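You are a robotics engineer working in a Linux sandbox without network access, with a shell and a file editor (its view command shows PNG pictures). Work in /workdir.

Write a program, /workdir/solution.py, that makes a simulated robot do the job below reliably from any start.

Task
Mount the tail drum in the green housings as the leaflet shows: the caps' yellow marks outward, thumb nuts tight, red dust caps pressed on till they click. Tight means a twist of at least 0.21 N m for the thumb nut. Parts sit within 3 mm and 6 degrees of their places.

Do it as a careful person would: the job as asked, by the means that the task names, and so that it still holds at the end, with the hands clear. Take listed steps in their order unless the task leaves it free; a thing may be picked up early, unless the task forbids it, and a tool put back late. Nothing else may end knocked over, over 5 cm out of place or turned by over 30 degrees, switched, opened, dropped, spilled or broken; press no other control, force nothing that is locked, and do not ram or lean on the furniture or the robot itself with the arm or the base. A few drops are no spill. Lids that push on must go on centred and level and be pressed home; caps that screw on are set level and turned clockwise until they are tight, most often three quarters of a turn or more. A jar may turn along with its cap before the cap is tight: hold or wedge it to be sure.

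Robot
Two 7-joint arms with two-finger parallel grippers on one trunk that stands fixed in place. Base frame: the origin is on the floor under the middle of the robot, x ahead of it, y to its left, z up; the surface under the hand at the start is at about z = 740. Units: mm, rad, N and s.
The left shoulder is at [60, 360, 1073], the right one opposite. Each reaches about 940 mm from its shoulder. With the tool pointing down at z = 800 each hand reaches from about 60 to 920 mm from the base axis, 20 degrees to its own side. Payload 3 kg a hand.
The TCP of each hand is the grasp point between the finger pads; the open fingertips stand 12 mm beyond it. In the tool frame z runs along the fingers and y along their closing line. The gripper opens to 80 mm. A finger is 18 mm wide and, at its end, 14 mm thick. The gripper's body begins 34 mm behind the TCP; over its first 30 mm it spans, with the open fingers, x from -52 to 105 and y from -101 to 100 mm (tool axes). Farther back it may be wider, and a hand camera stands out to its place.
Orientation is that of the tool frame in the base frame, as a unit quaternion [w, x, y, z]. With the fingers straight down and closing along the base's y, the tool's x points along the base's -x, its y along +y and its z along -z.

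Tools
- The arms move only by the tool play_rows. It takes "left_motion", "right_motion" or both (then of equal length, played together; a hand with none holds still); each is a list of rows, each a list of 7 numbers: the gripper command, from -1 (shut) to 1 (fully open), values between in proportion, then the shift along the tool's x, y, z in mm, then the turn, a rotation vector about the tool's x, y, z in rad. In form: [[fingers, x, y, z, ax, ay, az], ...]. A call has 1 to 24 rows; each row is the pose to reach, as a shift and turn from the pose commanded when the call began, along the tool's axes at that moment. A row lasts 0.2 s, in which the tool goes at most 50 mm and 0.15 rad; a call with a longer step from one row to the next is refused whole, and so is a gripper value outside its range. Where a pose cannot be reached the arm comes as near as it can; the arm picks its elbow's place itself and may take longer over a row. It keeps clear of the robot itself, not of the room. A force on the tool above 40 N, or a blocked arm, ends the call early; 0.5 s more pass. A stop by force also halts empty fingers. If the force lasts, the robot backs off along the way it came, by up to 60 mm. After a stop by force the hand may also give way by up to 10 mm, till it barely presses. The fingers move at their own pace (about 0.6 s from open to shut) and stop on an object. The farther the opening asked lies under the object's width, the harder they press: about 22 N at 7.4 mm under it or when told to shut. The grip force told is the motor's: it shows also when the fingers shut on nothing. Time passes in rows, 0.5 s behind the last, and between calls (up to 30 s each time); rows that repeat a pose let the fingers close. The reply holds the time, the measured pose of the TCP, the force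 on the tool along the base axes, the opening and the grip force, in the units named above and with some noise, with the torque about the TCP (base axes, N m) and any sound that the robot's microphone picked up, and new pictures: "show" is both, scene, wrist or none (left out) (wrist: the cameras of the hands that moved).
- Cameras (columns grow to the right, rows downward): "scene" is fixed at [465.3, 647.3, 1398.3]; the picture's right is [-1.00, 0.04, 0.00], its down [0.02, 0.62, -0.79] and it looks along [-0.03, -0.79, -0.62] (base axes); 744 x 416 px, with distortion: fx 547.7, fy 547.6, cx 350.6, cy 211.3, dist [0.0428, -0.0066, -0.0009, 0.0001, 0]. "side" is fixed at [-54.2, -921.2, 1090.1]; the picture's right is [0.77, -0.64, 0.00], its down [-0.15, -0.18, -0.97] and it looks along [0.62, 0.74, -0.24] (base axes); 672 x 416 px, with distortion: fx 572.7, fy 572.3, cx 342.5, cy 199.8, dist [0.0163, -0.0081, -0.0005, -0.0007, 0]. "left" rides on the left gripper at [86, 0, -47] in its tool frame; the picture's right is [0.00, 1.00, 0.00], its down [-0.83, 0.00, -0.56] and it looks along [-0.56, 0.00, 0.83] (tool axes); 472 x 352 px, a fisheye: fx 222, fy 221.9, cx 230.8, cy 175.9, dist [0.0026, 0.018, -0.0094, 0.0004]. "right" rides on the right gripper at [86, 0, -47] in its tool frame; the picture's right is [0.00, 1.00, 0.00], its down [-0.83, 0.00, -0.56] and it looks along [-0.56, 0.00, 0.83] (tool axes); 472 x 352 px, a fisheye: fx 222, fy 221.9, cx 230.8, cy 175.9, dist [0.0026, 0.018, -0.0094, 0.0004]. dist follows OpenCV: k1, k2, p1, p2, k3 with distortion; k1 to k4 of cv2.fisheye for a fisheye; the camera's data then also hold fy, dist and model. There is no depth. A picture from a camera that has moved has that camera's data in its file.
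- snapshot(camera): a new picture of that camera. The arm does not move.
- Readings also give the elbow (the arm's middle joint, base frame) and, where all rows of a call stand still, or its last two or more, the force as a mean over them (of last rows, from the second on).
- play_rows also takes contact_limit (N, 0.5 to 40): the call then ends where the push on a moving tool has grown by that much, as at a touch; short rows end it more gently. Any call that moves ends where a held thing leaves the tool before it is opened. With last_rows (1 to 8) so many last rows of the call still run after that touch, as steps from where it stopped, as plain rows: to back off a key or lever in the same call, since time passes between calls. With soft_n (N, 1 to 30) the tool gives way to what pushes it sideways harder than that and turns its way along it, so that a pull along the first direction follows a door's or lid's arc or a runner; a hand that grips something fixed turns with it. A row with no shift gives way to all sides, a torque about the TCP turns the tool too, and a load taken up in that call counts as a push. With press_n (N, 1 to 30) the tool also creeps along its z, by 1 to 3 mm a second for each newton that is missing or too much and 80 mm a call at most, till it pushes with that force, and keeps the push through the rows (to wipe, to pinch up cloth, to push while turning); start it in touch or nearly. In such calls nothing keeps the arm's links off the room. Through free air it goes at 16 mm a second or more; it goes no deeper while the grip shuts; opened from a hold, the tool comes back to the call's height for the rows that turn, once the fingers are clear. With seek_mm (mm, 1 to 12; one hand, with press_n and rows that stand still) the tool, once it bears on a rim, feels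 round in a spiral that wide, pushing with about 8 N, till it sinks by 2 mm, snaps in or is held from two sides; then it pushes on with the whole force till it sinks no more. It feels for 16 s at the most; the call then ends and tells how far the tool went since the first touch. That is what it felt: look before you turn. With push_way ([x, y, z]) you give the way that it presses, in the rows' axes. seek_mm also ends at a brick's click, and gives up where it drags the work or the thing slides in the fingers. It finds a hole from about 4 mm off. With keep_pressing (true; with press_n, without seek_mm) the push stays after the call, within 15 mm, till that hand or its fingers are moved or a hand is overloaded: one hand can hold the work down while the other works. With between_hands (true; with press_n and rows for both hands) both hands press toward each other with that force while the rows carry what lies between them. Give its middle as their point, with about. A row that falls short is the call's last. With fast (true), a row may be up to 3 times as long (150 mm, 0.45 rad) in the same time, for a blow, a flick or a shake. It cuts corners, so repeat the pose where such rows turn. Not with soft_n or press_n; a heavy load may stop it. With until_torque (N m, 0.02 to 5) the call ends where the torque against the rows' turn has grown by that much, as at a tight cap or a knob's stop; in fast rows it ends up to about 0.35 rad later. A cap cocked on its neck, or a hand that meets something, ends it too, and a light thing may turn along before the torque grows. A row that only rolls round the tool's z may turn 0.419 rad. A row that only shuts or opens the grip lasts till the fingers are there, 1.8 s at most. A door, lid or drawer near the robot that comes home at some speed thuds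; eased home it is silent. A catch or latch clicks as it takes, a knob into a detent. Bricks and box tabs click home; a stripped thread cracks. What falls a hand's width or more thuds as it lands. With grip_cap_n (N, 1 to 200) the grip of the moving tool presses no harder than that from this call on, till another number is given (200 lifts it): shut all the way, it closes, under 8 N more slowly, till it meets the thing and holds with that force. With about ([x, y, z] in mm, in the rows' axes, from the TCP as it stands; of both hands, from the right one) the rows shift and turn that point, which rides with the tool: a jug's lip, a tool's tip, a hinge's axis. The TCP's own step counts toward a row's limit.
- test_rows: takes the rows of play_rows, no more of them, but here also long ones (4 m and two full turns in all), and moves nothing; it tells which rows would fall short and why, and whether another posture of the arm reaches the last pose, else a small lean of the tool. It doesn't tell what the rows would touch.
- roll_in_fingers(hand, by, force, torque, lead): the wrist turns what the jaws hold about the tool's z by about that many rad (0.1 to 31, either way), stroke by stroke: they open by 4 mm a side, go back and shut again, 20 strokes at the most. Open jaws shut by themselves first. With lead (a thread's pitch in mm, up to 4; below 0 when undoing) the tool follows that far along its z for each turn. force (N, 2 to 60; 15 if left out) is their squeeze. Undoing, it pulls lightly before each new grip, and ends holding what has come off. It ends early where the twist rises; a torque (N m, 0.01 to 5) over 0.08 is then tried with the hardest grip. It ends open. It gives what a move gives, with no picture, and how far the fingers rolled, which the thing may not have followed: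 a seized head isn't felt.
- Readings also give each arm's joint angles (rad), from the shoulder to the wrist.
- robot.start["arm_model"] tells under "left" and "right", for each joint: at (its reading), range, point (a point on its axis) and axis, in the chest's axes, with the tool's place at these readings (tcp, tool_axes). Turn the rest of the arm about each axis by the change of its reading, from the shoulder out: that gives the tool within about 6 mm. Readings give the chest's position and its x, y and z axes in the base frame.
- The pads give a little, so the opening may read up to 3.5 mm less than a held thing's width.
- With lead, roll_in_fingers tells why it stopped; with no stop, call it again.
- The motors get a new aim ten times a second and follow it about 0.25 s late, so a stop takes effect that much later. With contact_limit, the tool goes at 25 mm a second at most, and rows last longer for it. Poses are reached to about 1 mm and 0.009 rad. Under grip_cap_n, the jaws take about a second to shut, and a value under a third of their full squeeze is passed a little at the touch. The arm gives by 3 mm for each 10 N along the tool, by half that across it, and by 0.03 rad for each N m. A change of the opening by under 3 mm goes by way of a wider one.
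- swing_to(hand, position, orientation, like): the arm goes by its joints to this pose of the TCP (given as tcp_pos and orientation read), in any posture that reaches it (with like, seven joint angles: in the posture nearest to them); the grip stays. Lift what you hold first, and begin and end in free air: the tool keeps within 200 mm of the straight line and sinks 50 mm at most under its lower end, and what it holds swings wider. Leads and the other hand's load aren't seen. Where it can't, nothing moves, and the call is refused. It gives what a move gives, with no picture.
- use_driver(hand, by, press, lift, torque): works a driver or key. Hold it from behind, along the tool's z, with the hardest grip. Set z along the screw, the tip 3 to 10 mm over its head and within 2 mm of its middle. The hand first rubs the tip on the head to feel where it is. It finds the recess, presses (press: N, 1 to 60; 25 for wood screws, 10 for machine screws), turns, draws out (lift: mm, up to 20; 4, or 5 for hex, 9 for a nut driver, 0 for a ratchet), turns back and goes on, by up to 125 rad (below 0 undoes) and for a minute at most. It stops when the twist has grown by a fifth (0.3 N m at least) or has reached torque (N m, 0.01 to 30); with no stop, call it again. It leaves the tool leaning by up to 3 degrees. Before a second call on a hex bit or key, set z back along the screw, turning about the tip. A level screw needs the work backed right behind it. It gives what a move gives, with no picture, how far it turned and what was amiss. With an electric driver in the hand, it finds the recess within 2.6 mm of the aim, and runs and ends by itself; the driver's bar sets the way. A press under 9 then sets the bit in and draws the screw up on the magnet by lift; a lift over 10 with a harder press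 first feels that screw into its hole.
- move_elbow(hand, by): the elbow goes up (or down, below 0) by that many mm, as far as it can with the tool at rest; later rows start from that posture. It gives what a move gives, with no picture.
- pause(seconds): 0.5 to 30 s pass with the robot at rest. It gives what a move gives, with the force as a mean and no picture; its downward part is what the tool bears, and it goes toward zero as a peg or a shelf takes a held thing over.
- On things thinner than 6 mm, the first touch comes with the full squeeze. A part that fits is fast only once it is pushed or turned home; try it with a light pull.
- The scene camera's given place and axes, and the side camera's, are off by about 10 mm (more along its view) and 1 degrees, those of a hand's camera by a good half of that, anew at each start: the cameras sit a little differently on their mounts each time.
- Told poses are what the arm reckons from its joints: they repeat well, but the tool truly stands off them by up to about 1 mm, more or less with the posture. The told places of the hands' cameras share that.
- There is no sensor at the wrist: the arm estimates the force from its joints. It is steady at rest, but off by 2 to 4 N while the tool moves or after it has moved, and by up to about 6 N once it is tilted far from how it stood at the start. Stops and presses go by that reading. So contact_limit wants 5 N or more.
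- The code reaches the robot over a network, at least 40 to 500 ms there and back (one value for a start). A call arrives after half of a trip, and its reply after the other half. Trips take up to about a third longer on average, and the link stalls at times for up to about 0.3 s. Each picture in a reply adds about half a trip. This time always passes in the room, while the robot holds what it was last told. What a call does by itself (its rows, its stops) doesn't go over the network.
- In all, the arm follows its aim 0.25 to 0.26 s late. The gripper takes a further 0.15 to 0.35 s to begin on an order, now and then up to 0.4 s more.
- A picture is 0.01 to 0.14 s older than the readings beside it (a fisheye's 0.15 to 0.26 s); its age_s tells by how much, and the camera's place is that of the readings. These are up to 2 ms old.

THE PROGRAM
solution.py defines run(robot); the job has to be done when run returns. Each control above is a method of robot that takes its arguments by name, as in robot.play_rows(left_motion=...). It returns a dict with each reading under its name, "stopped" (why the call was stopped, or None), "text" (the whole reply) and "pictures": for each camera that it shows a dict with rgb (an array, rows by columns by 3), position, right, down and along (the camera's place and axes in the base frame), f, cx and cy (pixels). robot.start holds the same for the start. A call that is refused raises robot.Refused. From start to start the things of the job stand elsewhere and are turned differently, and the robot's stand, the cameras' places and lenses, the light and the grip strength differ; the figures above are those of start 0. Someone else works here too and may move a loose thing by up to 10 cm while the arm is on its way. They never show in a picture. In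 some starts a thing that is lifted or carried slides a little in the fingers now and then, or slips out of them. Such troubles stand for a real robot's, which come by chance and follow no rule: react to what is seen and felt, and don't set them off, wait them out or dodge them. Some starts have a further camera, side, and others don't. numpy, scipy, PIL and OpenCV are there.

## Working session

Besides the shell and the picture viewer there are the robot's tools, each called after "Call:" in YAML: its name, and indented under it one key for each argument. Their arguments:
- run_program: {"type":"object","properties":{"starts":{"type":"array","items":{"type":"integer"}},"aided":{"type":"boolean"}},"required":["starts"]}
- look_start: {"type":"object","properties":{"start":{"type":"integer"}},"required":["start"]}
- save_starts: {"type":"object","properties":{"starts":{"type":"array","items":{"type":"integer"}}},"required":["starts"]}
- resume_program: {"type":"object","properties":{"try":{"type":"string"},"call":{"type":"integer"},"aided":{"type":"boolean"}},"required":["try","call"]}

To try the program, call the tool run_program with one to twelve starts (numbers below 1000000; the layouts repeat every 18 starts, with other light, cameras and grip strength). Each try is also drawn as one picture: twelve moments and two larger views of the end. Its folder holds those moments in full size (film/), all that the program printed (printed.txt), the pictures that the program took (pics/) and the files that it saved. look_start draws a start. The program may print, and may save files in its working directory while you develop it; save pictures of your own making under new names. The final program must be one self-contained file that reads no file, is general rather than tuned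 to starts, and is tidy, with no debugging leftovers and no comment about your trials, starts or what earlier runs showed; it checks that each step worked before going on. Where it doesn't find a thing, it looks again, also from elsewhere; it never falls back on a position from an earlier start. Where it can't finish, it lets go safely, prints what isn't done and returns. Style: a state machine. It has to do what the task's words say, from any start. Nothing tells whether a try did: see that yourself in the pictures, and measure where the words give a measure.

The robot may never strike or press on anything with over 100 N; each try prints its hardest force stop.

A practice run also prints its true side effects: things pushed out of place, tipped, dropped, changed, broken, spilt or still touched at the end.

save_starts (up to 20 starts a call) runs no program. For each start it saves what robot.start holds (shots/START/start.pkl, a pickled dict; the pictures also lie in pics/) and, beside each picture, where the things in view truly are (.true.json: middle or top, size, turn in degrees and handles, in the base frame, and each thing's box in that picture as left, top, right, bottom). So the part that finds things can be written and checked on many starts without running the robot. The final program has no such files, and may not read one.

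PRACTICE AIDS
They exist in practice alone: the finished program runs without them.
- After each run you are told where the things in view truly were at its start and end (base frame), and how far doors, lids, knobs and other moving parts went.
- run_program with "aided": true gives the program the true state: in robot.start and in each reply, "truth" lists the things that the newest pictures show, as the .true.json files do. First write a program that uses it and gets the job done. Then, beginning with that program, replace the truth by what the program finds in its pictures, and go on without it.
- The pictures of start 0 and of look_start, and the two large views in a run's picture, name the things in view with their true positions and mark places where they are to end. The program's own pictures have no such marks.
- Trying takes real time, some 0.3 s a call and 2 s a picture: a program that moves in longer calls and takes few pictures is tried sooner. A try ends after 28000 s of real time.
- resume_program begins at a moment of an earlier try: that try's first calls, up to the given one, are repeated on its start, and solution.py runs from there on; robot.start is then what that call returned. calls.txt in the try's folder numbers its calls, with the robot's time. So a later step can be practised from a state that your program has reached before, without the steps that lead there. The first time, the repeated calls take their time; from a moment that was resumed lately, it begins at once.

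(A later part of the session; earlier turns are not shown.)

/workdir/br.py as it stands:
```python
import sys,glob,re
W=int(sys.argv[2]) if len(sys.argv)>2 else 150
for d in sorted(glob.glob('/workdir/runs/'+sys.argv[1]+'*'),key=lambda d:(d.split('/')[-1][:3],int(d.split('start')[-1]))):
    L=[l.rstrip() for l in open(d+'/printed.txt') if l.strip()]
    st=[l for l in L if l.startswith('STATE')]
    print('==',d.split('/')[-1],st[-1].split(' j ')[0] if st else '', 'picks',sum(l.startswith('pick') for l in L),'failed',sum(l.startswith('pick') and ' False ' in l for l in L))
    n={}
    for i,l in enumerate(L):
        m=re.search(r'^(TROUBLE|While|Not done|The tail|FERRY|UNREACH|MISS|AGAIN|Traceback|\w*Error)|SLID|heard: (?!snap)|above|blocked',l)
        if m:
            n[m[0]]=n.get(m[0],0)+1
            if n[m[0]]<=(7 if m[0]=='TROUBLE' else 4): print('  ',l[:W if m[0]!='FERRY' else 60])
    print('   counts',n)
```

Call:
run_program:
  starts: [19,20,21,24,26,29,30,31,33,35]
  aided: true

```text
start 19: the program ran to its end; ended at 1686 s after 449 calls; force stops 0; side effects: none; picture: runs/026_start19/film.png
truly, at the start (base frame, mm): tail drum middle [658.0, 234.0, 768.0], turned 162.0 degrees; drum shaft middle [594.0, -57.0, 768.0], turned -90.0 degrees; brass spacer middle [773.0, 347.0, 753.0], turned 60.0 degrees; ball bearing middle [473.0, 292.0, 760.0], turned -3.0 degrees; end disc middle [535.0, 189.0, 780.0], turned -95.0 degrees; housing cap middle [782.0, 156.0, 763.0], turned -109.0 degrees; brass spacer middle [665.0, -437.0, 753.0], turned 65.0 degrees; ball bearing middle [715.0, -344.0, 760.0], turned 125.0 degrees; end disc middle [559.0, -285.0, 780.0], turned -98.0 degrees; housing cap middle [695.0, -239.0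, 763.0], turned 120.0 degrees; dust cap middle [695.0, 297.0, 748.0], turned 168.0 degrees; thumb nut middle [735.0, 279.0, 747.0], turned 10.0 degrees; thumb nut middle [674.0, 349.0, 747.0], turned -84.0 degrees; dust cap middle [516.0, -410.0, 748.0], turned -166.0 degrees; thumb nut middle [828.0, -405.0, 747.0], turned -97.0 degrees; thumb nut middle [774.0, -347.0, 747.0], turned -57.0 degrees
truly, at the end (base frame, mm): tail drum middle [709.0, -30.0, 783.0], turned 90.0 degrees; drum shaft middle [709.0, -29.0, 783.0], turned 90.0 degrees; brass spacer middle [710.0, 20.0, 783.0], turned 90.0 degrees; ball bearing middle [710.0, 41.0, 784.0], turned -90.0 degrees; end disc middle [709.0, 53.0, 784.0], turned -90.0 degrees; housing cap middle [710.0, 45.0, 807.0], turned 90.0 degrees; brass spacer middle [709.0, -81.0, 783.0], turned -90.0 degrees; ball bearing middle [709.0, -101.0, 784.0], turned -90.0 degrees; end disc middle [709.0, -113.0, 784.0], turned -90.0 degrees; housing cap middle [709.0, -105.0, 807.0], turned -90.0 degrees; dust cap middle [710.0, 45.0, 828.0], turned 124.0 degrees; thumb nut middle [664.0, 46.0, 813.0], turned -56.0 degrees; thumb nut middle [756.0, 46.0, 813.0], turned -89.0 degrees; dust cap middle [709.0, -105.0, 828.0], turned 149.0 degrees; thumb nut middle [755.0, -106.0, 813.0], turned -131.0 degrees; thumb nut middle [663.0, -106.0, 813.0], turned -35.0 degrees

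start 20: the program ran to its end; ended at 1753 s after 504 calls; force stops 0; side effects: none; picture: runs/026_start20/film.png
truly, at the start (base frame, mm): tail drum middle [602.0, 426.0, 768.0], turned -94.0 degrees; drum shaft middle [452.0, -20.0, 768.0], turned -90.0 degrees; brass spacer middle [362.0, 353.0, 753.0], turned 110.0 degrees; ball bearing middle [375.0, 90.0, 760.0], turned -135.0 degrees; end disc middle [404.0, 238.0, 780.0], turned -91.0 degrees; housing cap middle [675.0, 283.0, 763.0], turned 173.0 degrees; brass spacer middle [469.0, -327.0, 753.0], turned -144.0 degrees; ball bearing middle [367.0, 42.0, 760.0], turned 73.0 degrees; end disc middle [470.0, -250.0, 780.0], turned -83.0 degrees; housing cap middle [741.0, -217.0, 763.0], turned -38.0 degrees; dust cap middle [581.0, 214.0, 748.0], turned -158.0 degrees; thumb nut middle [716.0, 156.0, 747.0], turned 6.0 degrees; thumb nut middle [713.0, -12.0, 747.0], turned -70.0 degrees; dust cap middle [655.0, -197.0, 748.0], turned 109.0 degrees; thumb nut middle [566.0, -263.0, 747.0], turned -34.0 degrees; thumb nut middle [383.0, -283.0, 747.0], turned -109.0 degrees
truly, at the end (base frame, mm): tail drum middle [609.0, 71.0, 783.0], turned 90.0 degrees; drum shaft middle [609.0, 70.0, 783.0], turned 90.0 degrees; brass spacer middle [609.0, 20.0, 783.0], turned 90.0 degrees; ball bearing middle [609.0, -1.0, 784.0], turned 90.0 degrees; end disc middle [609.0, 153.0, 783.0], turned -90.0 degrees; housing cap middle [610.0, 146.0, 807.0], turned 90.0 degrees; brass spacer middle [609.0, 121.0, 783.0], turned 90.0 degrees; ball bearing middle [609.0, 142.0, 784.0], turned -90.0 degrees; end disc middle [609.0, -13.0, 783.0], turned -90.0 degrees; housing cap middle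 [610.0, -5.0, 807.0], turned -90.0 degrees; dust cap middle [610.0, -5.0, 828.0], turned -127.0 degrees; thumb nut middle [655.0, -6.0, 813.0], turned -131.0 degrees; thumb nut middle [563.0, -6.0, 813.0], turned -15.0 degrees; dust cap middle [610.0, 146.0, 828.0], turned 50.0 degrees; thumb nut middle [655.0, 146.0, 813.0], turned 39.0 degrees; thumb nut middle [563.0, 146.0, 813.0], turned -96.0 degrees

start 21: the program ran to its end; ended at 1751 s after 539 calls; force stops 0; side effects: none; picture: runs/026_start21/film.png
truly, at the start (base frame, mm): tail drum middle [558.0, 420.0, 768.0], turned 172.0 degrees; drum shaft middle [319.0, 9.0, 768.0], turned -82.0 degrees; brass spacer middle [622.0, 292.0, 753.0], turned -84.0 degrees; ball bearing middle [471.0, 337.0, 751.0], turned 1.0 degrees; end disc middle [439.0, 263.0, 780.0], turned -89.0 degrees; housing cap middle [514.0, 299.0, 763.0], turned 176.0 degrees; brass spacer middle [733.0, -204.0, 753.0], turned 4.0 degrees; ball bearing middle [419.0, -167.0, 760.0], turned 65.0 degrees; end disc middle [330.0, -279.0, 780.0], turned -100.0 degrees; housing cap middle [538.0, -214.0, 763.0], turned -17.0 degrees; dust cap middle [460.0, 215.0, 748.0], turned 176.0 degrees; thumb nut middle [337.0, 273.0, 747.0], turned 2.0 degrees; thumb nut middle [641.0, 162.0, 747.0], turned 24.0 degrees; dust cap middle [754.0, -196.0, 748.0], turned -139.0 degrees; thumb nut middle [440.0, -236.0, 747.0], turned -2.0 degrees; thumb nut middle [640.0, 49.0, 747.0], turned -61.0 degrees
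truly, at the end (base frame, mm): tail drum middle [510.0, 70.0, 783.0], turned 90.0 degrees; drum shaft middle [509.0, 70.0, 783.0], turned 90.0 degrees; brass spacer middle [510.0, 121.0, 783.0], turned -90.0 degrees; ball bearing middle [509.0, -1.0, 784.0], turned -90.0 degrees; end disc middle [510.0, 153.0, 783.0], turned -90.0 degrees; housing cap middle [510.0, 146.0, 807.0], turned 90.0 degrees; brass spacer middle [509.0, 19.0, 783.0], turned -90.0 degrees; ball bearing middle [510.0, 142.0, 784.0], turned -90.0 degrees; end disc middle [509.0, -14.0, 783.0], turned -90.0 degrees; housing cap middle [509.0, -6.0, 807.0], turned -90.0 degrees; dust cap middle [509.0, -6.0, 828.0], turned 175.0 degrees; thumb nut middle [556.0, 146.0, 813.0], turned 40.0 degrees; thumb nut middle [555.0, -6.0, 813.0], turned -42.0 degrees; dust cap middle [510.0, 146.0, 828.0], turned -123.0 degrees; thumb nut middle [464.0, 146.0, 813.0], turned 5.0 degrees; thumb nut middle [463.0, -6.0, 813.0], turned 158.0 degrees

start 24: the program ran to its end; ended at 526 s after 274 calls; force stops 1, the hardest at 40 N; side effects: housing cap is still touched; picture: runs/026_start24/film.png
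truly, at the start (base frame, mm): tail drum middle [638.0, 288.0, 768.0], turned -80.0 degrees; drum shaft middle [363.0, 57.0, 768.0], turned -84.0 degrees; brass spacer middle [433.0, 223.0, 753.0], turned -154.0 degrees; ball bearing middle [556.0, 449.0, 760.0], turned 40.0 degrees; end disc middle [376.0, 331.0, 780.0], turned -91.0 degrees; housing cap middle [279.0, 357.0, 763.0], turned -180.0 degrees; brass spacer middle [310.0, -111.0, 753.0], turned 147.0 degrees; ball bearing middle [270.0, -9.0, 760.0], turned 65.0 degrees; end disc middle [334.0, -268.0, 780.0], turned -112.0 degrees; housing cap middle [469.0, -163.0, 763.0], turned -1.0 degrees; dust cap middle [484.0, 250.0, 748.0], turned 7.0 degrees; thumb nut middle [484.0, 290.0, 747.0], turned -169.0 degrees; thumb nut middle [636.0, 76.0, 747.0], turned 29.0 degrees; dust cap middle [623.0, -75.0, 748.0], turned -4.0 degrees; thumb nut middle [531.0, -157.0, 747.0], turned -7.0 degrees; thumb nut middle [622.0, 24.0, 747.0], turned 99.0 degrees
truly, at the end (base frame, mm): tail drum middle [510.0, 71.0, 783.0], turned -90.0 degrees; drum shaft middle [510.0, 70.0, 783.0], turned 90.0 degrees; brass spacer middle [510.0, 20.0, 783.0], turned 90.0 degrees; ball bearing middle [510.0, -1.0, 784.0], turned -90.0 degrees; end disc middle [510.0, 154.0, 784.0], turned -90.0 degrees; housing cap middle [281.0, 357.0, 892.0], turned 180.0 degrees; brass spacer middle [510.0, 122.0, 783.0], turned -90.0 degrees; ball bearing middle [510.0, 142.0, 784.0], turned -90.0 degrees; end disc middle [510.0, -13.0, 784.0], turned -90.0 degrees; housing cap middle [510.0, 147.0, 807.0], turned 90.0 degrees; dust cap middle [484.0, 250.0, 748.0], turned 7.0 degrees; thumb nut middle [484.0, 290.0, 747.0], turned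 -169.0 degrees; thumb nut middle [636.0, 76.0, 747.0], turned 29.0 degrees; dust cap middle [623.0, -75.0, 748.0], turned -4.0 degrees; thumb nut middle [531.0, -157.0, 747.0], turned -7.0 degrees; thumb nut middle [622.0, 24.0, 747.0], turned 99.0 degrees

start 26: the program ran to its end; ended at 1610 s after 428 calls; force stops 0; side effects: none; picture: runs/026_start26/film.png
truly, at the start (base frame, mm): tail drum middle [583.0, 290.0, 768.0], turned -73.0 degrees; drum shaft middle [414.0, -109.0, 768.0], turned -91.0 degrees; brass spacer middle [687.0, 126.0, 753.0], turned 37.0 degrees; ball bearing middle [360.0, 265.0, 760.0], turned 16.0 degrees; end disc middle [410.0, 195.0, 780.0], turned -90.0 degrees; housing cap middle [519.0, 181.0, 763.0], turned 96.0 degrees; brass spacer middle [351.0, -221.0, 753.0], turned 51.0 degrees; ball bearing middle [342.0, -143.0, 760.0], turned 172.0 degrees; end disc middle [410.0, -339.0, 780.0], turned -90.0 degrees; housing cap middle [602.0, -198.0, 763.0], turned -106.0 degrees; dust cap middle [450.0, 125.0, 748.0], turned 107.0 degrees; thumb nut middle [673.0, 194.0, 747.0], turned 20.0 degrees; thumb nut middle [505.0, 274.0, 747.0], turned -14.0 degrees; dust cap middle [668.0, -30.0, 748.0], turned 56.0 degrees; thumb nut middle [436.0, -397.0, 747.0], turned 150.0 degrees; thumb nut middle [513.0, -303.0, 747.0], turned 144.0 degrees
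truly, at the end (base frame, mm): tail drum middle [558.0, -30.0, 783.0], turned -89.0 degrees; drum shaft middle [558.0, -29.0, 783.0], turned 91.0 degrees; brass spacer middle [558.0, 21.0, 783.0], turned -90.0 degrees; ball bearing middle [559.0, -101.0, 784.0], turned -89.0 degrees; end disc middle [557.0, 53.0, 783.0], turned -89.0 degrees; housing cap middle [557.0, 46.0, 807.0], turned 90.0 degrees; brass spacer middle [559.0, -81.0, 783.0], turned -89.0 degrees; ball bearing middle [557.0, 41.0, 784.0], turned -89.0 degrees; end disc middle [559.0, -113.0, 784.0], turned -89.0 degrees; housing cap middle [559.0, -106.0, 807.0], turned -89.0 degrees; dust cap middle [557.0, 46.0, 828.0], turned 3.0 degrees; thumb nut middle [511.0, 46.0, 813.0], turned 57.0 degrees; thumb nut middle [603.0, 47.0, 813.0], turned -81.0 degrees; dust cap middle [559.0, -106.0, 828.0], turned 117.0 degrees; thumb nut middle [605.0, -105.0, 813.0], turned 70.0 degrees; thumb nut middle [513.0, -106.0, 813.0], turned 166.0 degrees

start 29: the program ran to its end; ended at 388 s after 181 calls; force stops 0; side effects: tail drum is still touched; picture: runs/026_start29/film.png
truly, at the start (base frame, mm): tail drum middle [411.0, 219.0, 768.0], turned -100.0 degrees; drum shaft middle [343.0, -162.0, 768.0], turned -87.0 degrees; brass spacer middle [602.0, 221.0, 753.0], turned -24.0 degrees; ball bearing middle [593.0, 129.0, 760.0], turned -105.0 degrees; end disc middle [353.0, 74.0, 780.0], turned -91.0 degrees; housing cap middle [487.0, 75.0, 763.0], turned 102.0 degrees; brass spacer middle [375.0, -301.0, 753.0], turned 37.0 degrees; ball bearing middle [285.0, -482.0, 760.0], turned 66.0 degrees; end disc middle [355.0, -442.0, 780.0], turned -92.0 degrees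; housing cap middle [477.0, -403.0, 763.0], turned 166.0 degrees; dust cap middle [371.0, 228.0, 748.0], turned 84.0 degrees; thumb nut middle [350.0, 232.0, 747.0], turned -30.0 degrees; thumb nut middle [522.0, 225.0, 747.0], turned -144.0 degrees; dust cap middle [454.0, -271.0, 748.0], turned 44.0 degrees; thumb nut middle [627.0, -110.0, 747.0], turned -108.0 degrees; thumb nut middle [289.0, -327.0, 747.0], turned -131.0 degrees
truly, at the end (base frame, mm): tail drum middle [609.0, 106.0, 837.0], turned 150.0 degrees; drum shaft middle [608.0, 107.0, 836.0], turned 150.0 degrees; brass spacer middle [658.0, 78.0, 836.0], turned -30.0 degrees; ball bearing middle [675.0, 68.0, 836.0], turned 150.0 degrees; end disc middle [353.0, 74.0, 780.0], turned -91.0 degrees; housing cap middle [487.0, 75.0, 763.0], turned 102.0 degrees; brass spacer middle [566.0, 132.0, 836.0], turned -30.0 degrees; ball bearing middle [548.0, 141.0, 836.0], turned -30.0 degrees; end disc middle [355.0, -442.0, 780.0], turned -92.0 degrees; housing cap middle [477.0, -403.0, 763.0], turned 166.0 degrees; dust cap middle [371.0, 228.0, 748.0], turned 84.0 degrees; thumb nut middle [350.0, 232.0, 747.0], turned -30.0 degrees; thumb nut middle [522.0, 225.0, 747.0], turned -144.0 degrees; dust cap middle [454.0, -271.0, 748.0], turned 44.0 degrees; thumb nut middle [627.0, -110.0, 747.0], turned -108.0 degrees; thumb nut middle [289.0, -327.0, 747.0], turned -131.0 degrees

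start 30: the program ran to its end; ended at 1556 s after 465 calls; force stops 0; side effects: none; picture: runs/026_start30/film.png
truly, at the start (base frame, mm): tail drum middle [494.0, 183.0, 768.0], turned 123.0 degrees; drum shaft middle [338.0, -97.0, 768.0], turned -92.0 degrees; brass spacer middle [344.0, 341.0, 753.0], turned -25.0 degrees; ball bearing middle [484.0, 296.0, 760.0], turned -81.0 degrees; end disc middle [360.0, 195.0, 780.0], turned -90.0 degrees; housing cap middle [421.0, 289.0, 763.0], turned 180.0 degrees; brass spacer middle [631.0, -50.0, 753.0], turned -68.0 degrees; ball bearing middle [531.0, -404.0, 760.0], turned -4.0 degrees; end disc middle [341.0, -335.0, 780.0], turned -95.0 degrees; housing cap middle [498.0, -238.0, 763.0], turned -27.0 degrees; dust cap middle [450.0, 112.0, 748.0], turned 75.0 degrees; thumb nut middle [574.0, 202.0, 747.0], turned -38.0 degrees; thumb nut middle [283.0, 180.0, 747.0], turned -19.0 degrees; dust cap middle [416.0, -202.0, 748.0], turned 159.0 degrees; thumb nut middle [264.0, -171.0, 747.0], turned 179.0 degrees; thumb nut middle [650.0, -286.0, 747.0], turned -134.0 degrees
truly, at the end (base frame, mm): tail drum middle [508.0, -29.0, 783.0], turned 90.0 degrees; drum shaft middle [508.0, -29.0, 783.0], turned 90.0 degrees; brass spacer middle [508.0, 22.0, 783.0], turned 90.0 degrees; ball bearing middle [509.0, -101.0, 784.0], turned 90.0 degrees; end disc middle [508.0, 54.0, 784.0], turned -90.0 degrees; housing cap middle [509.0, -105.0, 807.0], turned -90.0 degrees; brass spacer middle [509.0, -80.0, 783.0], turned 90.0 degrees; ball bearing middle [508.0, 41.0, 784.0], turned -90.0 degrees; end disc middle [509.0, -113.0, 783.0], turned -90.0 degrees; housing cap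 middle [508.0, 46.0, 807.0], turned 89.0 degrees; dust cap middle [509.0, -105.0, 828.0], turned 105.0 degrees; thumb nut middle [554.0, 46.0, 813.0], turned 62.0 degrees; thumb nut middle [555.0, -106.0, 813.0], turned -113.0 degrees; dust cap middle [508.0, 46.0, 828.0], turned 173.0 degrees; thumb nut middle [462.0, 46.0, 813.0], turned -171.0 degrees; thumb nut middle [463.0, -106.0, 813.0], turned -109.0 degrees

start 31: the program ran to its end; ended at 1520 s after 420 calls; force stops 0; side effects: none; picture: runs/026_start31/film.png
truly, at the start (base frame, mm): tail drum middle [461.0, 111.0, 786.0], turned -85.0 degrees; drum shaft middle [474.0, -48.0, 768.0], turned -85.0 degrees; brass spacer middle [665.0, 331.0, 753.0], turned -43.0 degrees; ball bearing middle [452.0, 381.0, 760.0], turned -17.0 degrees; end disc middle [463.0, 243.0, 780.0], turned -101.0 degrees; housing cap middle [640.0, 206.0, 763.0], turned 89.0 degrees; brass spacer middle [390.0, -82.0, 753.0], turned 1.0 degrees; ball bearing middle [585.0, -313.0, 760.0], turned 102.0 degrees; end disc middle [485.0, -352.0, 780.0], turned -66.0 degrees; housing cap middle [604.0, -171.0, 763.0], turned -20.0 degrees; dust cap middle [593.0, 379.0, 748.0], turned -32.0 degrees; thumb nut middle [783.0, 247.0, 747.0], turned 48.0 degrees; thumb nut middle [724.0, 96.0, 747.0], turned 142.0 degrees; dust cap middle [467.0, -194.0, 748.0], turned -54.0 degrees; thumb nut middle [602.0, -266.0, 747.0], turned 1.0 degrees; thumb nut middle [674.0, -200.0, 747.0], turned 176.0 degrees
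truly, at the end (base frame, mm): tail drum middle [609.0, 20.0, 783.0], turned -90.0 degrees; drum shaft middle [609.0, 20.0, 783.0], turned 90.0 degrees; brass spacer middle [609.0, -31.0, 783.0], turned -90.0 degrees; ball bearing middle [609.0, 91.0, 784.0], turned -90.0 degrees; end disc middle [609.0, 104.0, 784.0], turned -90.0 degrees; housing cap middle [608.0, -57.0, 807.0], turned -90.0 degrees; brass spacer middle [609.0, 71.0, 783.0], turned -90.0 degrees; ball bearing middle [608.0, -52.0, 784.0], turned -90.0 degrees; end disc middle [608.0, -64.0, 783.0], turned -90.0 degrees; housing cap middle [609.0, 96.0, 807.0], turned 90.0 degrees; dust cap middle [608.0, -57.0, 828.0], turned 164.0 degrees; thumb nut middle [563.0, 96.0, 813.0], turned -10.0 degrees; thumb nut middle [655.0, -56.0, 813.0], turned -43.0 degrees; dust cap middle [609.0, 96.0, 828.0], turned -36.0 degrees; thumb nut middle [655.0, 96.0, 813.0], turned 10.0 degrees; thumb nut middle [563.0, -56.0, 813.0], turned -167.0 degrees

start 33: the program ran to its end; ended at 1770 s after 458 calls; force stops 0; side effects: none; picture: runs/026_start33/film.png
truly, at the start (base frame, mm): tail drum middle [551.0, 322.0, 768.0], turned -71.0 degrees; drum shaft middle [337.0, -3.0, 768.0], turned -78.0 degrees; brass spacer middle [283.0, 304.0, 753.0], turned 82.0 degrees; ball bearing middle [481.0, 291.0, 760.0], turned -146.0 degrees; end disc middle [372.0, 253.0, 780.0], turned -93.0 degrees; housing cap middle [574.0, 232.0, 763.0], turned -83.0 degrees; brass spacer middle [459.0, -297.0, 753.0], turned 52.0 degrees; ball bearing middle [462.0, -173.0, 760.0], turned -174.0 degrees; end disc middle [351.0, -256.0, 780.0], turned -71.0 degrees; housing cap middle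 [622.0, -238.0, 763.0], turned 111.0 degrees; dust cap middle [535.0, 430.0, 748.0], turned -71.0 degrees; thumb nut middle [339.0, 467.0, 747.0], turned -176.0 degrees; thumb nut middle [445.0, 265.0, 747.0], turned -63.0 degrees; dust cap middle [410.0, -38.0, 748.0], turned -43.0 degrees; thumb nut middle [510.0, -102.0, 747.0], turned 137.0 degrees; thumb nut middle [614.0, -146.0, 747.0], turned 95.0 degrees
truly, at the end (base frame, mm): tail drum middle [508.0, 71.0, 783.0], turned -90.0 degrees; drum shaft middle [508.0, 71.0, 783.0], turned 90.0 degrees; brass spacer middle [508.0, 20.0, 783.0], turned -90.0 degrees; ball bearing middle [508.0, 142.0, 784.0], turned 90.0 degrees; end disc middle [508.0, 153.0, 784.0], turned -90.0 degrees; housing cap middle [508.0, -5.0, 807.0], turned -90.0 degrees; brass spacer middle [508.0, 122.0, 783.0], turned -90.0 degrees; ball bearing middle [508.0, -1.0, 784.0], turned 90.0 degrees; end disc middle [508.0, -13.0, 784.0], turned -90.0 degrees; housing cap middle [508.0, 146.0, 807.0], turned 90.0 degrees; dust cap middle [508.0, 146.0, 828.0], turned 19.0 degrees; thumb nut middle [554.0, -6.0, 813.0], turned 91.0 degrees; thumb nut middle [462.0, 146.0, 813.0], turned -113.0 degrees; dust cap middle [508.0, -5.0, 828.0], turned 106.0 degrees; thumb nut middle [462.0, -6.0, 813.0], turned 133.0 degrees; thumb nut middle [554.0, 146.0, 813.0], turned 168.0 degrees

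start 35: the program ran to its end; ended at 1596 s after 420 calls; force stops 0; side effects: none; picture: runs/026_start35/film.png
truly, at the start (base frame, mm): tail drum middle [530.0, 129.0, 786.0], turned -92.0 degrees; drum shaft middle [525.0, -31.0, 768.0], turned -92.0 degrees; brass spacer middle [567.0, 249.0, 753.0], turned 178.0 degrees; ball bearing middle [438.0, 133.0, 760.0], turned 55.0 degrees; end disc middle [499.0, 212.0, 780.0], turned -95.0 degrees; housing cap middle [760.0, 329.0, 763.0], turned -40.0 degrees; brass spacer middle [654.0, -154.0, 753.0], turned -35.0 degrees; ball bearing middle [469.0, -258.0, 760.0], turned 175.0 degrees; end disc middle [498.0, -343.0, 780.0], turned -96.0 degrees; housing cap middle [843.0, -293.0, 763.0], turned -69.0 degrees; dust cap middle [600.0, 382.0, 748.0], turned -75.0 degrees; thumb nut middle [609.0, 328.0, 747.0], turned 98.0 degrees; thumb nut middle [424.0, 254.0, 747.0], turned -149.0 degrees; dust cap middle [517.0, -192.0, 748.0], turned -31.0 degrees; thumb nut middle [600.0, -171.0, 747.0], turned 14.0 degrees; thumb nut middle [653.0, -292.0, 747.0], turned 132.0 degrees
truly, at the end (base frame, mm): tail drum middle [659.0, 19.0, 783.0], turned -90.0 degrees; drum shaft middle [659.0, 21.0, 783.0], turned 90.0 degrees; brass spacer middle [659.0, 70.0, 783.0], turned -90.0 degrees; ball bearing middle [659.0, 91.0, 784.0], turned -90.0 degrees; end disc middle [659.0, 103.0, 784.0], turned -90.0 degrees; housing cap middle [659.0, 96.0, 807.0], turned 90.0 degrees; brass spacer middle [659.0, -31.0, 783.0], turned 90.0 degrees; ball bearing middle [659.0, -51.0, 784.0], turned 90.0 degrees; end disc middle [659.0, -64.0, 783.0], turned -90.0 degrees; housing cap middle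 [659.0, -56.0, 807.0], turned -90.0 degrees; dust cap middle [659.0, -56.0, 828.0], turned 135.0 degrees; thumb nut middle [705.0, -56.0, 813.0], turned 60.0 degrees; thumb nut middle [613.0, 96.0, 813.0], turned 161.0 degrees; dust cap middle [659.0, 96.0, 828.0], turned -32.0 degrees; thumb nut middle [705.0, 96.0, 813.0], turned 51.0 degrees; thumb nut middle [613.0, -56.0, 813.0], turned 154.0 degrees
```

```bash
cd /workdir; python br.py 026 170
```

```text
== 026_start19 STATE FINISH t1679 call 445 picks 26 failed 5
   FERRY put down spacer [ 484.59 -250.14  753.72]
   FERRY put down bearing [ 484.48 -178.64  760.01]
      [48 t130] play_rows stopped in row 11 (left hand): the held thing left the tool ['heard: thud']
   TROUBLE While taking up the drum: the drum slipped out of the fingers. t130 call 48 views 34
   FERRY put down spacer [ 604.56 -429.65  753.07]
   AGAIN spacer [ 604.56 -429.65  753.07] -> (array([ 600.8 , -431.97,  753.07]), array([-0.87,  0.5 , -0.  ]), 0.49)
   UNREACHABLE right [ 600.62 -432.19  755.32] right (row 13: joint 7 at its end (1 is at the shoulder); short by 4.0 mm and 0.646 rad; another posture of the arm reaches th
   TROUBLE While putting on the spacers and bearings: the spacer slipped out of the fingers. t288 call 114 views 65
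   TROUBLE While looking round again: a move was stopped in row 1 (right hand): the held thing left the tool; the commanded pose is now the measured one. t290 call 115 views
   FERRY put down spacer [ 770.22 -429.65  752.9 ]
   AGAIN spacer [ 770.22 -429.65  752.9 ] -> (array([ 775.3 , -424.84,  753.11]), array([-0.51,  0.86,  0.  ]), 0.59)
   UNREACHABLE left [672.63 349.12 756.  ] left (row 13: joint 7 at its end (1 is at the shoulder); short by 6.0 mm and 2.443 rad; another posture of the arm reaches the las
      hold v158 nut SLID [-0.01 -0.    8.92] firm [-0.06  0.58  2.23] free [-0.19  0.61  2.32] ax [-0.62  0.    0.  ] 0.70
   The tail drum is mounted.
   counts {'FERRY': 4, 'heard: ': 1, 'TROUBLE': 3, 'AGAIN': 2, 'UNREACH': 2, 'SLID': 1, 'The tail': 1}
== 026_start20 STATE FINISH t1745 call 500 picks 31 failed 7
   FERRY put down spacer [ 542.29 -210.02  753.55]
   AGAIN spacer [ 471.26 -326.8   752.89] -> (array([ 518.6 , -304.42,  753.07]), array([0.84, 0.54, 0.  ]), 0.56)
   AGAIN spacer [ 518.6  -304.42  753.07] -> (array([ 529.04, -300.76,  753.11]), array([-0.85, -0.53, -0.  ]), 0.61)
   FERRY put down spacer [ 638.54 -328.41  753.42]
   UNREACHABLE right [ 640.39 -325.67  755.67] right (row 13: joint 7 at its end (1 is at the shoulder); short by 6.0 mm and 0.89 rad; another posture of the arm reaches the
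   FERRY put down spacer [ 578.36 -328.79  753.96]
   UNREACHABLE right [ 577.39 -330.64  756.09] right (row 13: joint 7 at its end (1 is at the shoulder); short by 6.0 mm and 0.82 rad; another posture of the arm reaches the
   FERRY put down spacer [ 757.52 -328.86  753.31]
   The tail drum is mounted.
   counts {'FERRY': 8, 'AGAIN': 2, 'UNREACH': 2, 'The tail': 1}
== 026_start21 STATE FINISH t1745 call 535 picks 23 failed 2
   FERRY put down spacer [ 478.43 -187.11  753.55]
   FERRY put down spacer [ 622.76 -330.06  753.11]
      hold v34 bearing SLID [0.31 0.   8.34] firm [ 0.02 -0.49  2.13] free [ 0.33 -0.47  1.91] ax [-13.95  -0.01   1.73] 0.52
   FERRY put down bearing [ 622.05 -150.12  750.52]
   AGAIN bearing [ 622.05 -150.12  750.52] -> (array([ 624.95, -148.65,  747.  ]), array([-0., -0.,  1.]), 0.54)
   TROUBLE While fitting the end discs: the left bearing does not go in against its lip. t396 call 202 views 95
   TROUBLE While fitting the end discs: the left bearing does not go in against its lip. t439 call 226 views 107
   TROUBLE While fitting the end discs: the left bearing does not go in against its lip. t482 call 249 views 119
   TROUBLE While fitting the end discs: the left bearing does not go in against its lip. t524 call 272 views 131
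   FERRY put down nut [ 478.72 -184.67  747.68]
   The tail drum is mounted.
   counts {'FERRY': 5, 'SLID': 1, 'AGAIN': 1, 'TROUBLE': 4, 'The tail': 1}
== 026_start24 STATE FINISH t524 call 272 picks 17 failed 4
   FERRY put down spacer [ 418.71 -258.37  753.83]
   FERRY put down bearing [ 539.63 -221.15  760.02]
   FERRY put down spacer [ 456.03 -329.27  753.79]
   TROUBLE While fitting the caps: the cap slipped out of the fingers. t448 call 226 views 103
   TROUBLE While looking round again: a move was stopped in row 1 (left hand): the held thing left the tool; the commanded pose is now the measured one. t449 call 227 views 
   UNREACHABLE right [279.47 357.33 768.01] right (row 19: the arm would meet the other arm; short by 43.0 mm and 0.07 rad; another posture of the arm reaches the last pose)
   UNREACHABLE right [279.47 357.33 768.01] right (row 13: the arm would meet the robot's body; short by 7.0 mm and 0.855 rad; another posture of the arm reaches the last po
   UNREACHABLE right [279.47 357.33 768.01] right (row 19: the arm would meet the other arm; short by 43.0 mm and 0.07 rad; another posture of the arm reaches the last pose)
   UNREACHABLE right [279.47 357.33 768.01] right (row 13: the arm would meet the robot's body; short by 7.0 mm and 0.855 rad; another posture of the arm reaches the last po
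   TROUBLE While fitting the caps: the right hand did not get to where it was sent. t518 call 264 views 119
   TROUBLE While looking round again: the right hand did not get to where it was sent. t519 call 266 views 119
   TROUBLE While looking round again: the right hand did not get to where it was sent. t521 call 268 views 119
   TROUBLE While looking round again: the right hand did not get to where it was sent. t522 call 270 views 119
   TROUBLE While looking round again: the right hand did not get to where it was sent. t524 call 272 views 119
   Not done: fitting the caps; fitting and tightening the thumb nuts; pressing on the dust caps; the last look at the work.
   counts {'FERRY': 3, 'TROUBLE': 8, 'UNREACH': 4, 'Not done': 1}
== 026_start26 STATE FINISH t1602 call 424 picks 21 failed 2
   FERRY put down spacer [ 478.61 -251.22  753.76]
   FERRY put down bearing [333.62 -70.89 760.02]
      hold v34 drum SLID [0.84 0.   1.62] firm [-0.23  0.01  2.01] free [-0.24  0.01  2.01] ax [-0.    0.01 -0.13] 0.68
   UNREACHABLE right [333.62 -70.89 760.02] right (row 17: joint 5 at its end (1 is at the shoulder); short by 1.0 mm and 2.217 rad; another posture of the arm reaches the l
   TROUBLE While fitting the end discs: the left bearing does not go in against its lip. t403 call 180 views 88
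   AGAIN cap [ 601.29 -198.78  739.83] -> (array([ 671.25, -199.04,  739.89]), array([ 0., -0.,  1.]), 0.44)
   FERRY put down dust cap [ 489.4  -251.35  747.69]
   The tail drum is mounted.
   counts {'FERRY': 3, 'SLID': 1, 'UNREACH': 1, 'TROUBLE': 1, 'AGAIN': 1, 'The tail': 1}
== 026_start29 STATE FINISH t370 call 175 picks 7 failed 0
   FERRY put down spacer [646.23 -37.64 753.26]
      hold v53 spacer SLID [-0.13  0.    2.43] firm [0.16 0.03 2.31] free [ 2.29 -0.06  0.04] ax [-0.02  0.   -1.23] 0.71
   TROUBLE While setting the drum into the housings: the left hand did not get to where it was sent. t306 call 142 views 78
   TROUBLE While setting the drum into the housings: the left hand did not get to where it was sent. t322 call 150 views 82
   TROUBLE While setting the drum into the housings: the left hand did not get to where it was sent. t338 call 158 views 86
   TROUBLE While setting the drum into the housings: the left hand did not get to where it was sent. t355 call 167 views 90
   TROUBLE While setting the drum into the housings: the left hand did not get to where it was sent. t370 call 175 views 94
   Not done: setting the drum into the housings; fitting the end discs; fitting the caps; fitting and tightening the thumb nuts; pressing on the dust caps; the last look at 
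   TROUBLE While letting go and clearing the hands: there is no room to set the drum down. t388 call 181 views 98
   counts {'FERRY': 1, 'SLID': 1, 'TROUBLE': 6, 'Not done': 1}
== 026_start30 STATE FINISH t1550 call 461 picks 27 failed 6
   UNREACHABLE left [343.73 341.89 757.77] left (row 15: joint 2, 7 at its end (1 is at the shoulder); short by 6.0 mm and 0.82 rad; another posture of the arm reaches the l
   FERRY put down spacer [ 430.39 -249.26  753.75]
      hold v34 spacer SLID [-1.57 -0.    4.7 ] firm [0.   0.92 0.31] free [0.06 0.99 0.24] ax [-0. -0.  0.] 0.61
   FERRY put down spacer [ 454.68 -428.7   752.99]
   FERRY put down bearing [ 634.38 -129.15  760.39]
   AGAIN spacer [ 454.68 -428.7   752.99] -> (array([ 450.75, -420.98,  753.03]), array([-0.86, -0.51, -0.  ]), 0.56)
   FERRY put down spacer [ 656.95 -429.01  752.72]
      hold v91 bearing SLID [0.67 0.   5.77] firm [0.11 0.51 1.73] free [1.91 0.82 0.02] ax [-0.03  0.   -1.7 ] 0.70
   UNREACHABLE left [572.91 202.33 755.95] left (row 12: joint 2, 7 at its end (1 is at the shoulder); short by 7.0 mm and 2.164 rad; another posture of the arm reaches the 
   UNREACHABLE right [282.76 180.41 756.11] right (row 12: the arm would meet the robot's body; short by 12.0 mm and 2.67 rad; another posture of the arm reaches the last po
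   The tail drum is mounted.
   counts {'UNREACH': 3, 'FERRY': 5, 'SLID': 2, 'AGAIN': 1, 'The tail': 1}
== 026_start31 STATE FINISH t1513 call 415 picks 19 failed 0
   FERRY put down spacer [ 517.46 -235.99  752.46]
   FERRY put down bearing [ 397.35 -200.31  759.46]
   TROUBLE While fitting and tightening the thumb nuts: the nut slipped out of the fingers. t508 call 248 views 110
   TROUBLE While looking round again: a move was stopped in row 1 (left hand): the held thing left the tool; the commanded pose is now the measured one. t508 call 249 views 
   FERRY put down nut [ 517.7  -235.07  747.87]
   The tail drum is mounted.
   counts {'FERRY': 3, 'TROUBLE': 2, 'The tail': 1}
== 026_start33 STATE FINISH t1763 call 454 picks 27 failed 6
   AGAIN spacer [ 458.37 -295.99  752.91] -> (array([ 511.05, -257.49,  753.  ]), array([-0.71, -0.7 , -0.  ]), 0.64)
   FERRY put down spacer [ 428.61 -233.33  752.76]
   FERRY put down bearing [ 548.81 -186.01  759.63]
   AGAIN spacer [ 428.61 -233.33  752.76] -> (array([ 434.48, -228.57,  752.95]), array([-0.5 ,  0.86,  0.  ]), 0.52)
   UNREACHABLE right [ 434.48 -228.57  756.95] right (row 13: joint 2, 7 at its end (1 is at the shoulder); short by 1.0 mm and 0.087 rad; another posture of the arm reaches
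      hold v63 spacer SLID [-2.67 -0.   13.03] firm [-0.02  0.73  0.14] free [-0.03  0.77  0.16] ax [ 0. -0.  0.] 0.56
   FERRY put down spacer [ 536.21 -328.14  752.93]
   FERRY put down cap [ 477.43 -257.18  739.81]
   UNREACHABLE left [533.55 430.35 754.5 ] left (row 13: joint 2, 7 at its end (1 is at the shoulder); short by 9.0 mm and 2.339 rad; another posture of the arm reaches the 
   UNREACHABLE left [533.55 430.35 754.5 ] left (row 12: joint 2, 7 at its end (1 is at the shoulder); short by 14.0 mm and 2.635 rad; another posture of the arm reaches the
      hold v163 dust cap SLID [-5.34  0.    8.35] firm [-0.06  0.01  4.37] free [-1.1   0.02  5.17] ax [23.27 -0.   17.47] 0.62
      hold v166 dust cap SLID [-0.21 -0.    6.68] firm [-0.16  1.22  1.61] free [-2.79  0.81  3.18] ax [-27.09   0.01  -5.68] 0.75
   The tail drum is mounted.
   counts {'AGAIN': 2, 'FERRY': 5, 'UNREACH': 3, 'SLID': 3, 'The tail': 1}
== 026_start35 STATE FINISH t1589 call 416 picks 23 failed 5
   FERRY put down spacer [ 434.58 -199.86  753.1 ]
   AGAIN spacer [ 650.81 -152.49  753.09] -> (array([ 669.99, -205.15,  753.02]), array([-0.4 , -0.92, -0.  ]), 0.62)
   AGAIN spacer [ 669.99 -205.15  753.02] -> (array([ 693.91, -248.53,  752.98]), array([-0.38, -0.93, -0.  ]), 0.56)
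      hold v79 bearing SLID [-1.29  0.    6.48] firm [-0.2   0.77  2.59] free [-0.64  0.78  2.91] ax [ 0.   -0.02  0.22] 0.70
   MISS bearing 1
   UNREACHABLE right [ 840.28 -290.44  772.07] right (row 15: joint 7 at its end (1 is at the shoulder); short by 101.0 mm and 0.035 rad; another posture of the arm reaches 
   FERRY put down cap [ 676.01 -366.13  748.36]
   AGAIN cap [ 676.01 -366.13  748.36] -> (array([ 678.06, -369.78,  740.04]), array([0., 0., 1.]), 0.65)
   UNREACHABLE left [608.62 328.19 756.07] left (row 12: joint 7 at its end (1 is at the shoulder); short by 8.0 mm and 2.67 rad; another posture of the arm reaches the last
   The tail drum is mounted.
   counts {'FERRY': 2, 'AGAIN': 3, 'SLID': 1, 'MISS': 1, 'UNREACH': 2, 'The tail': 1}
```

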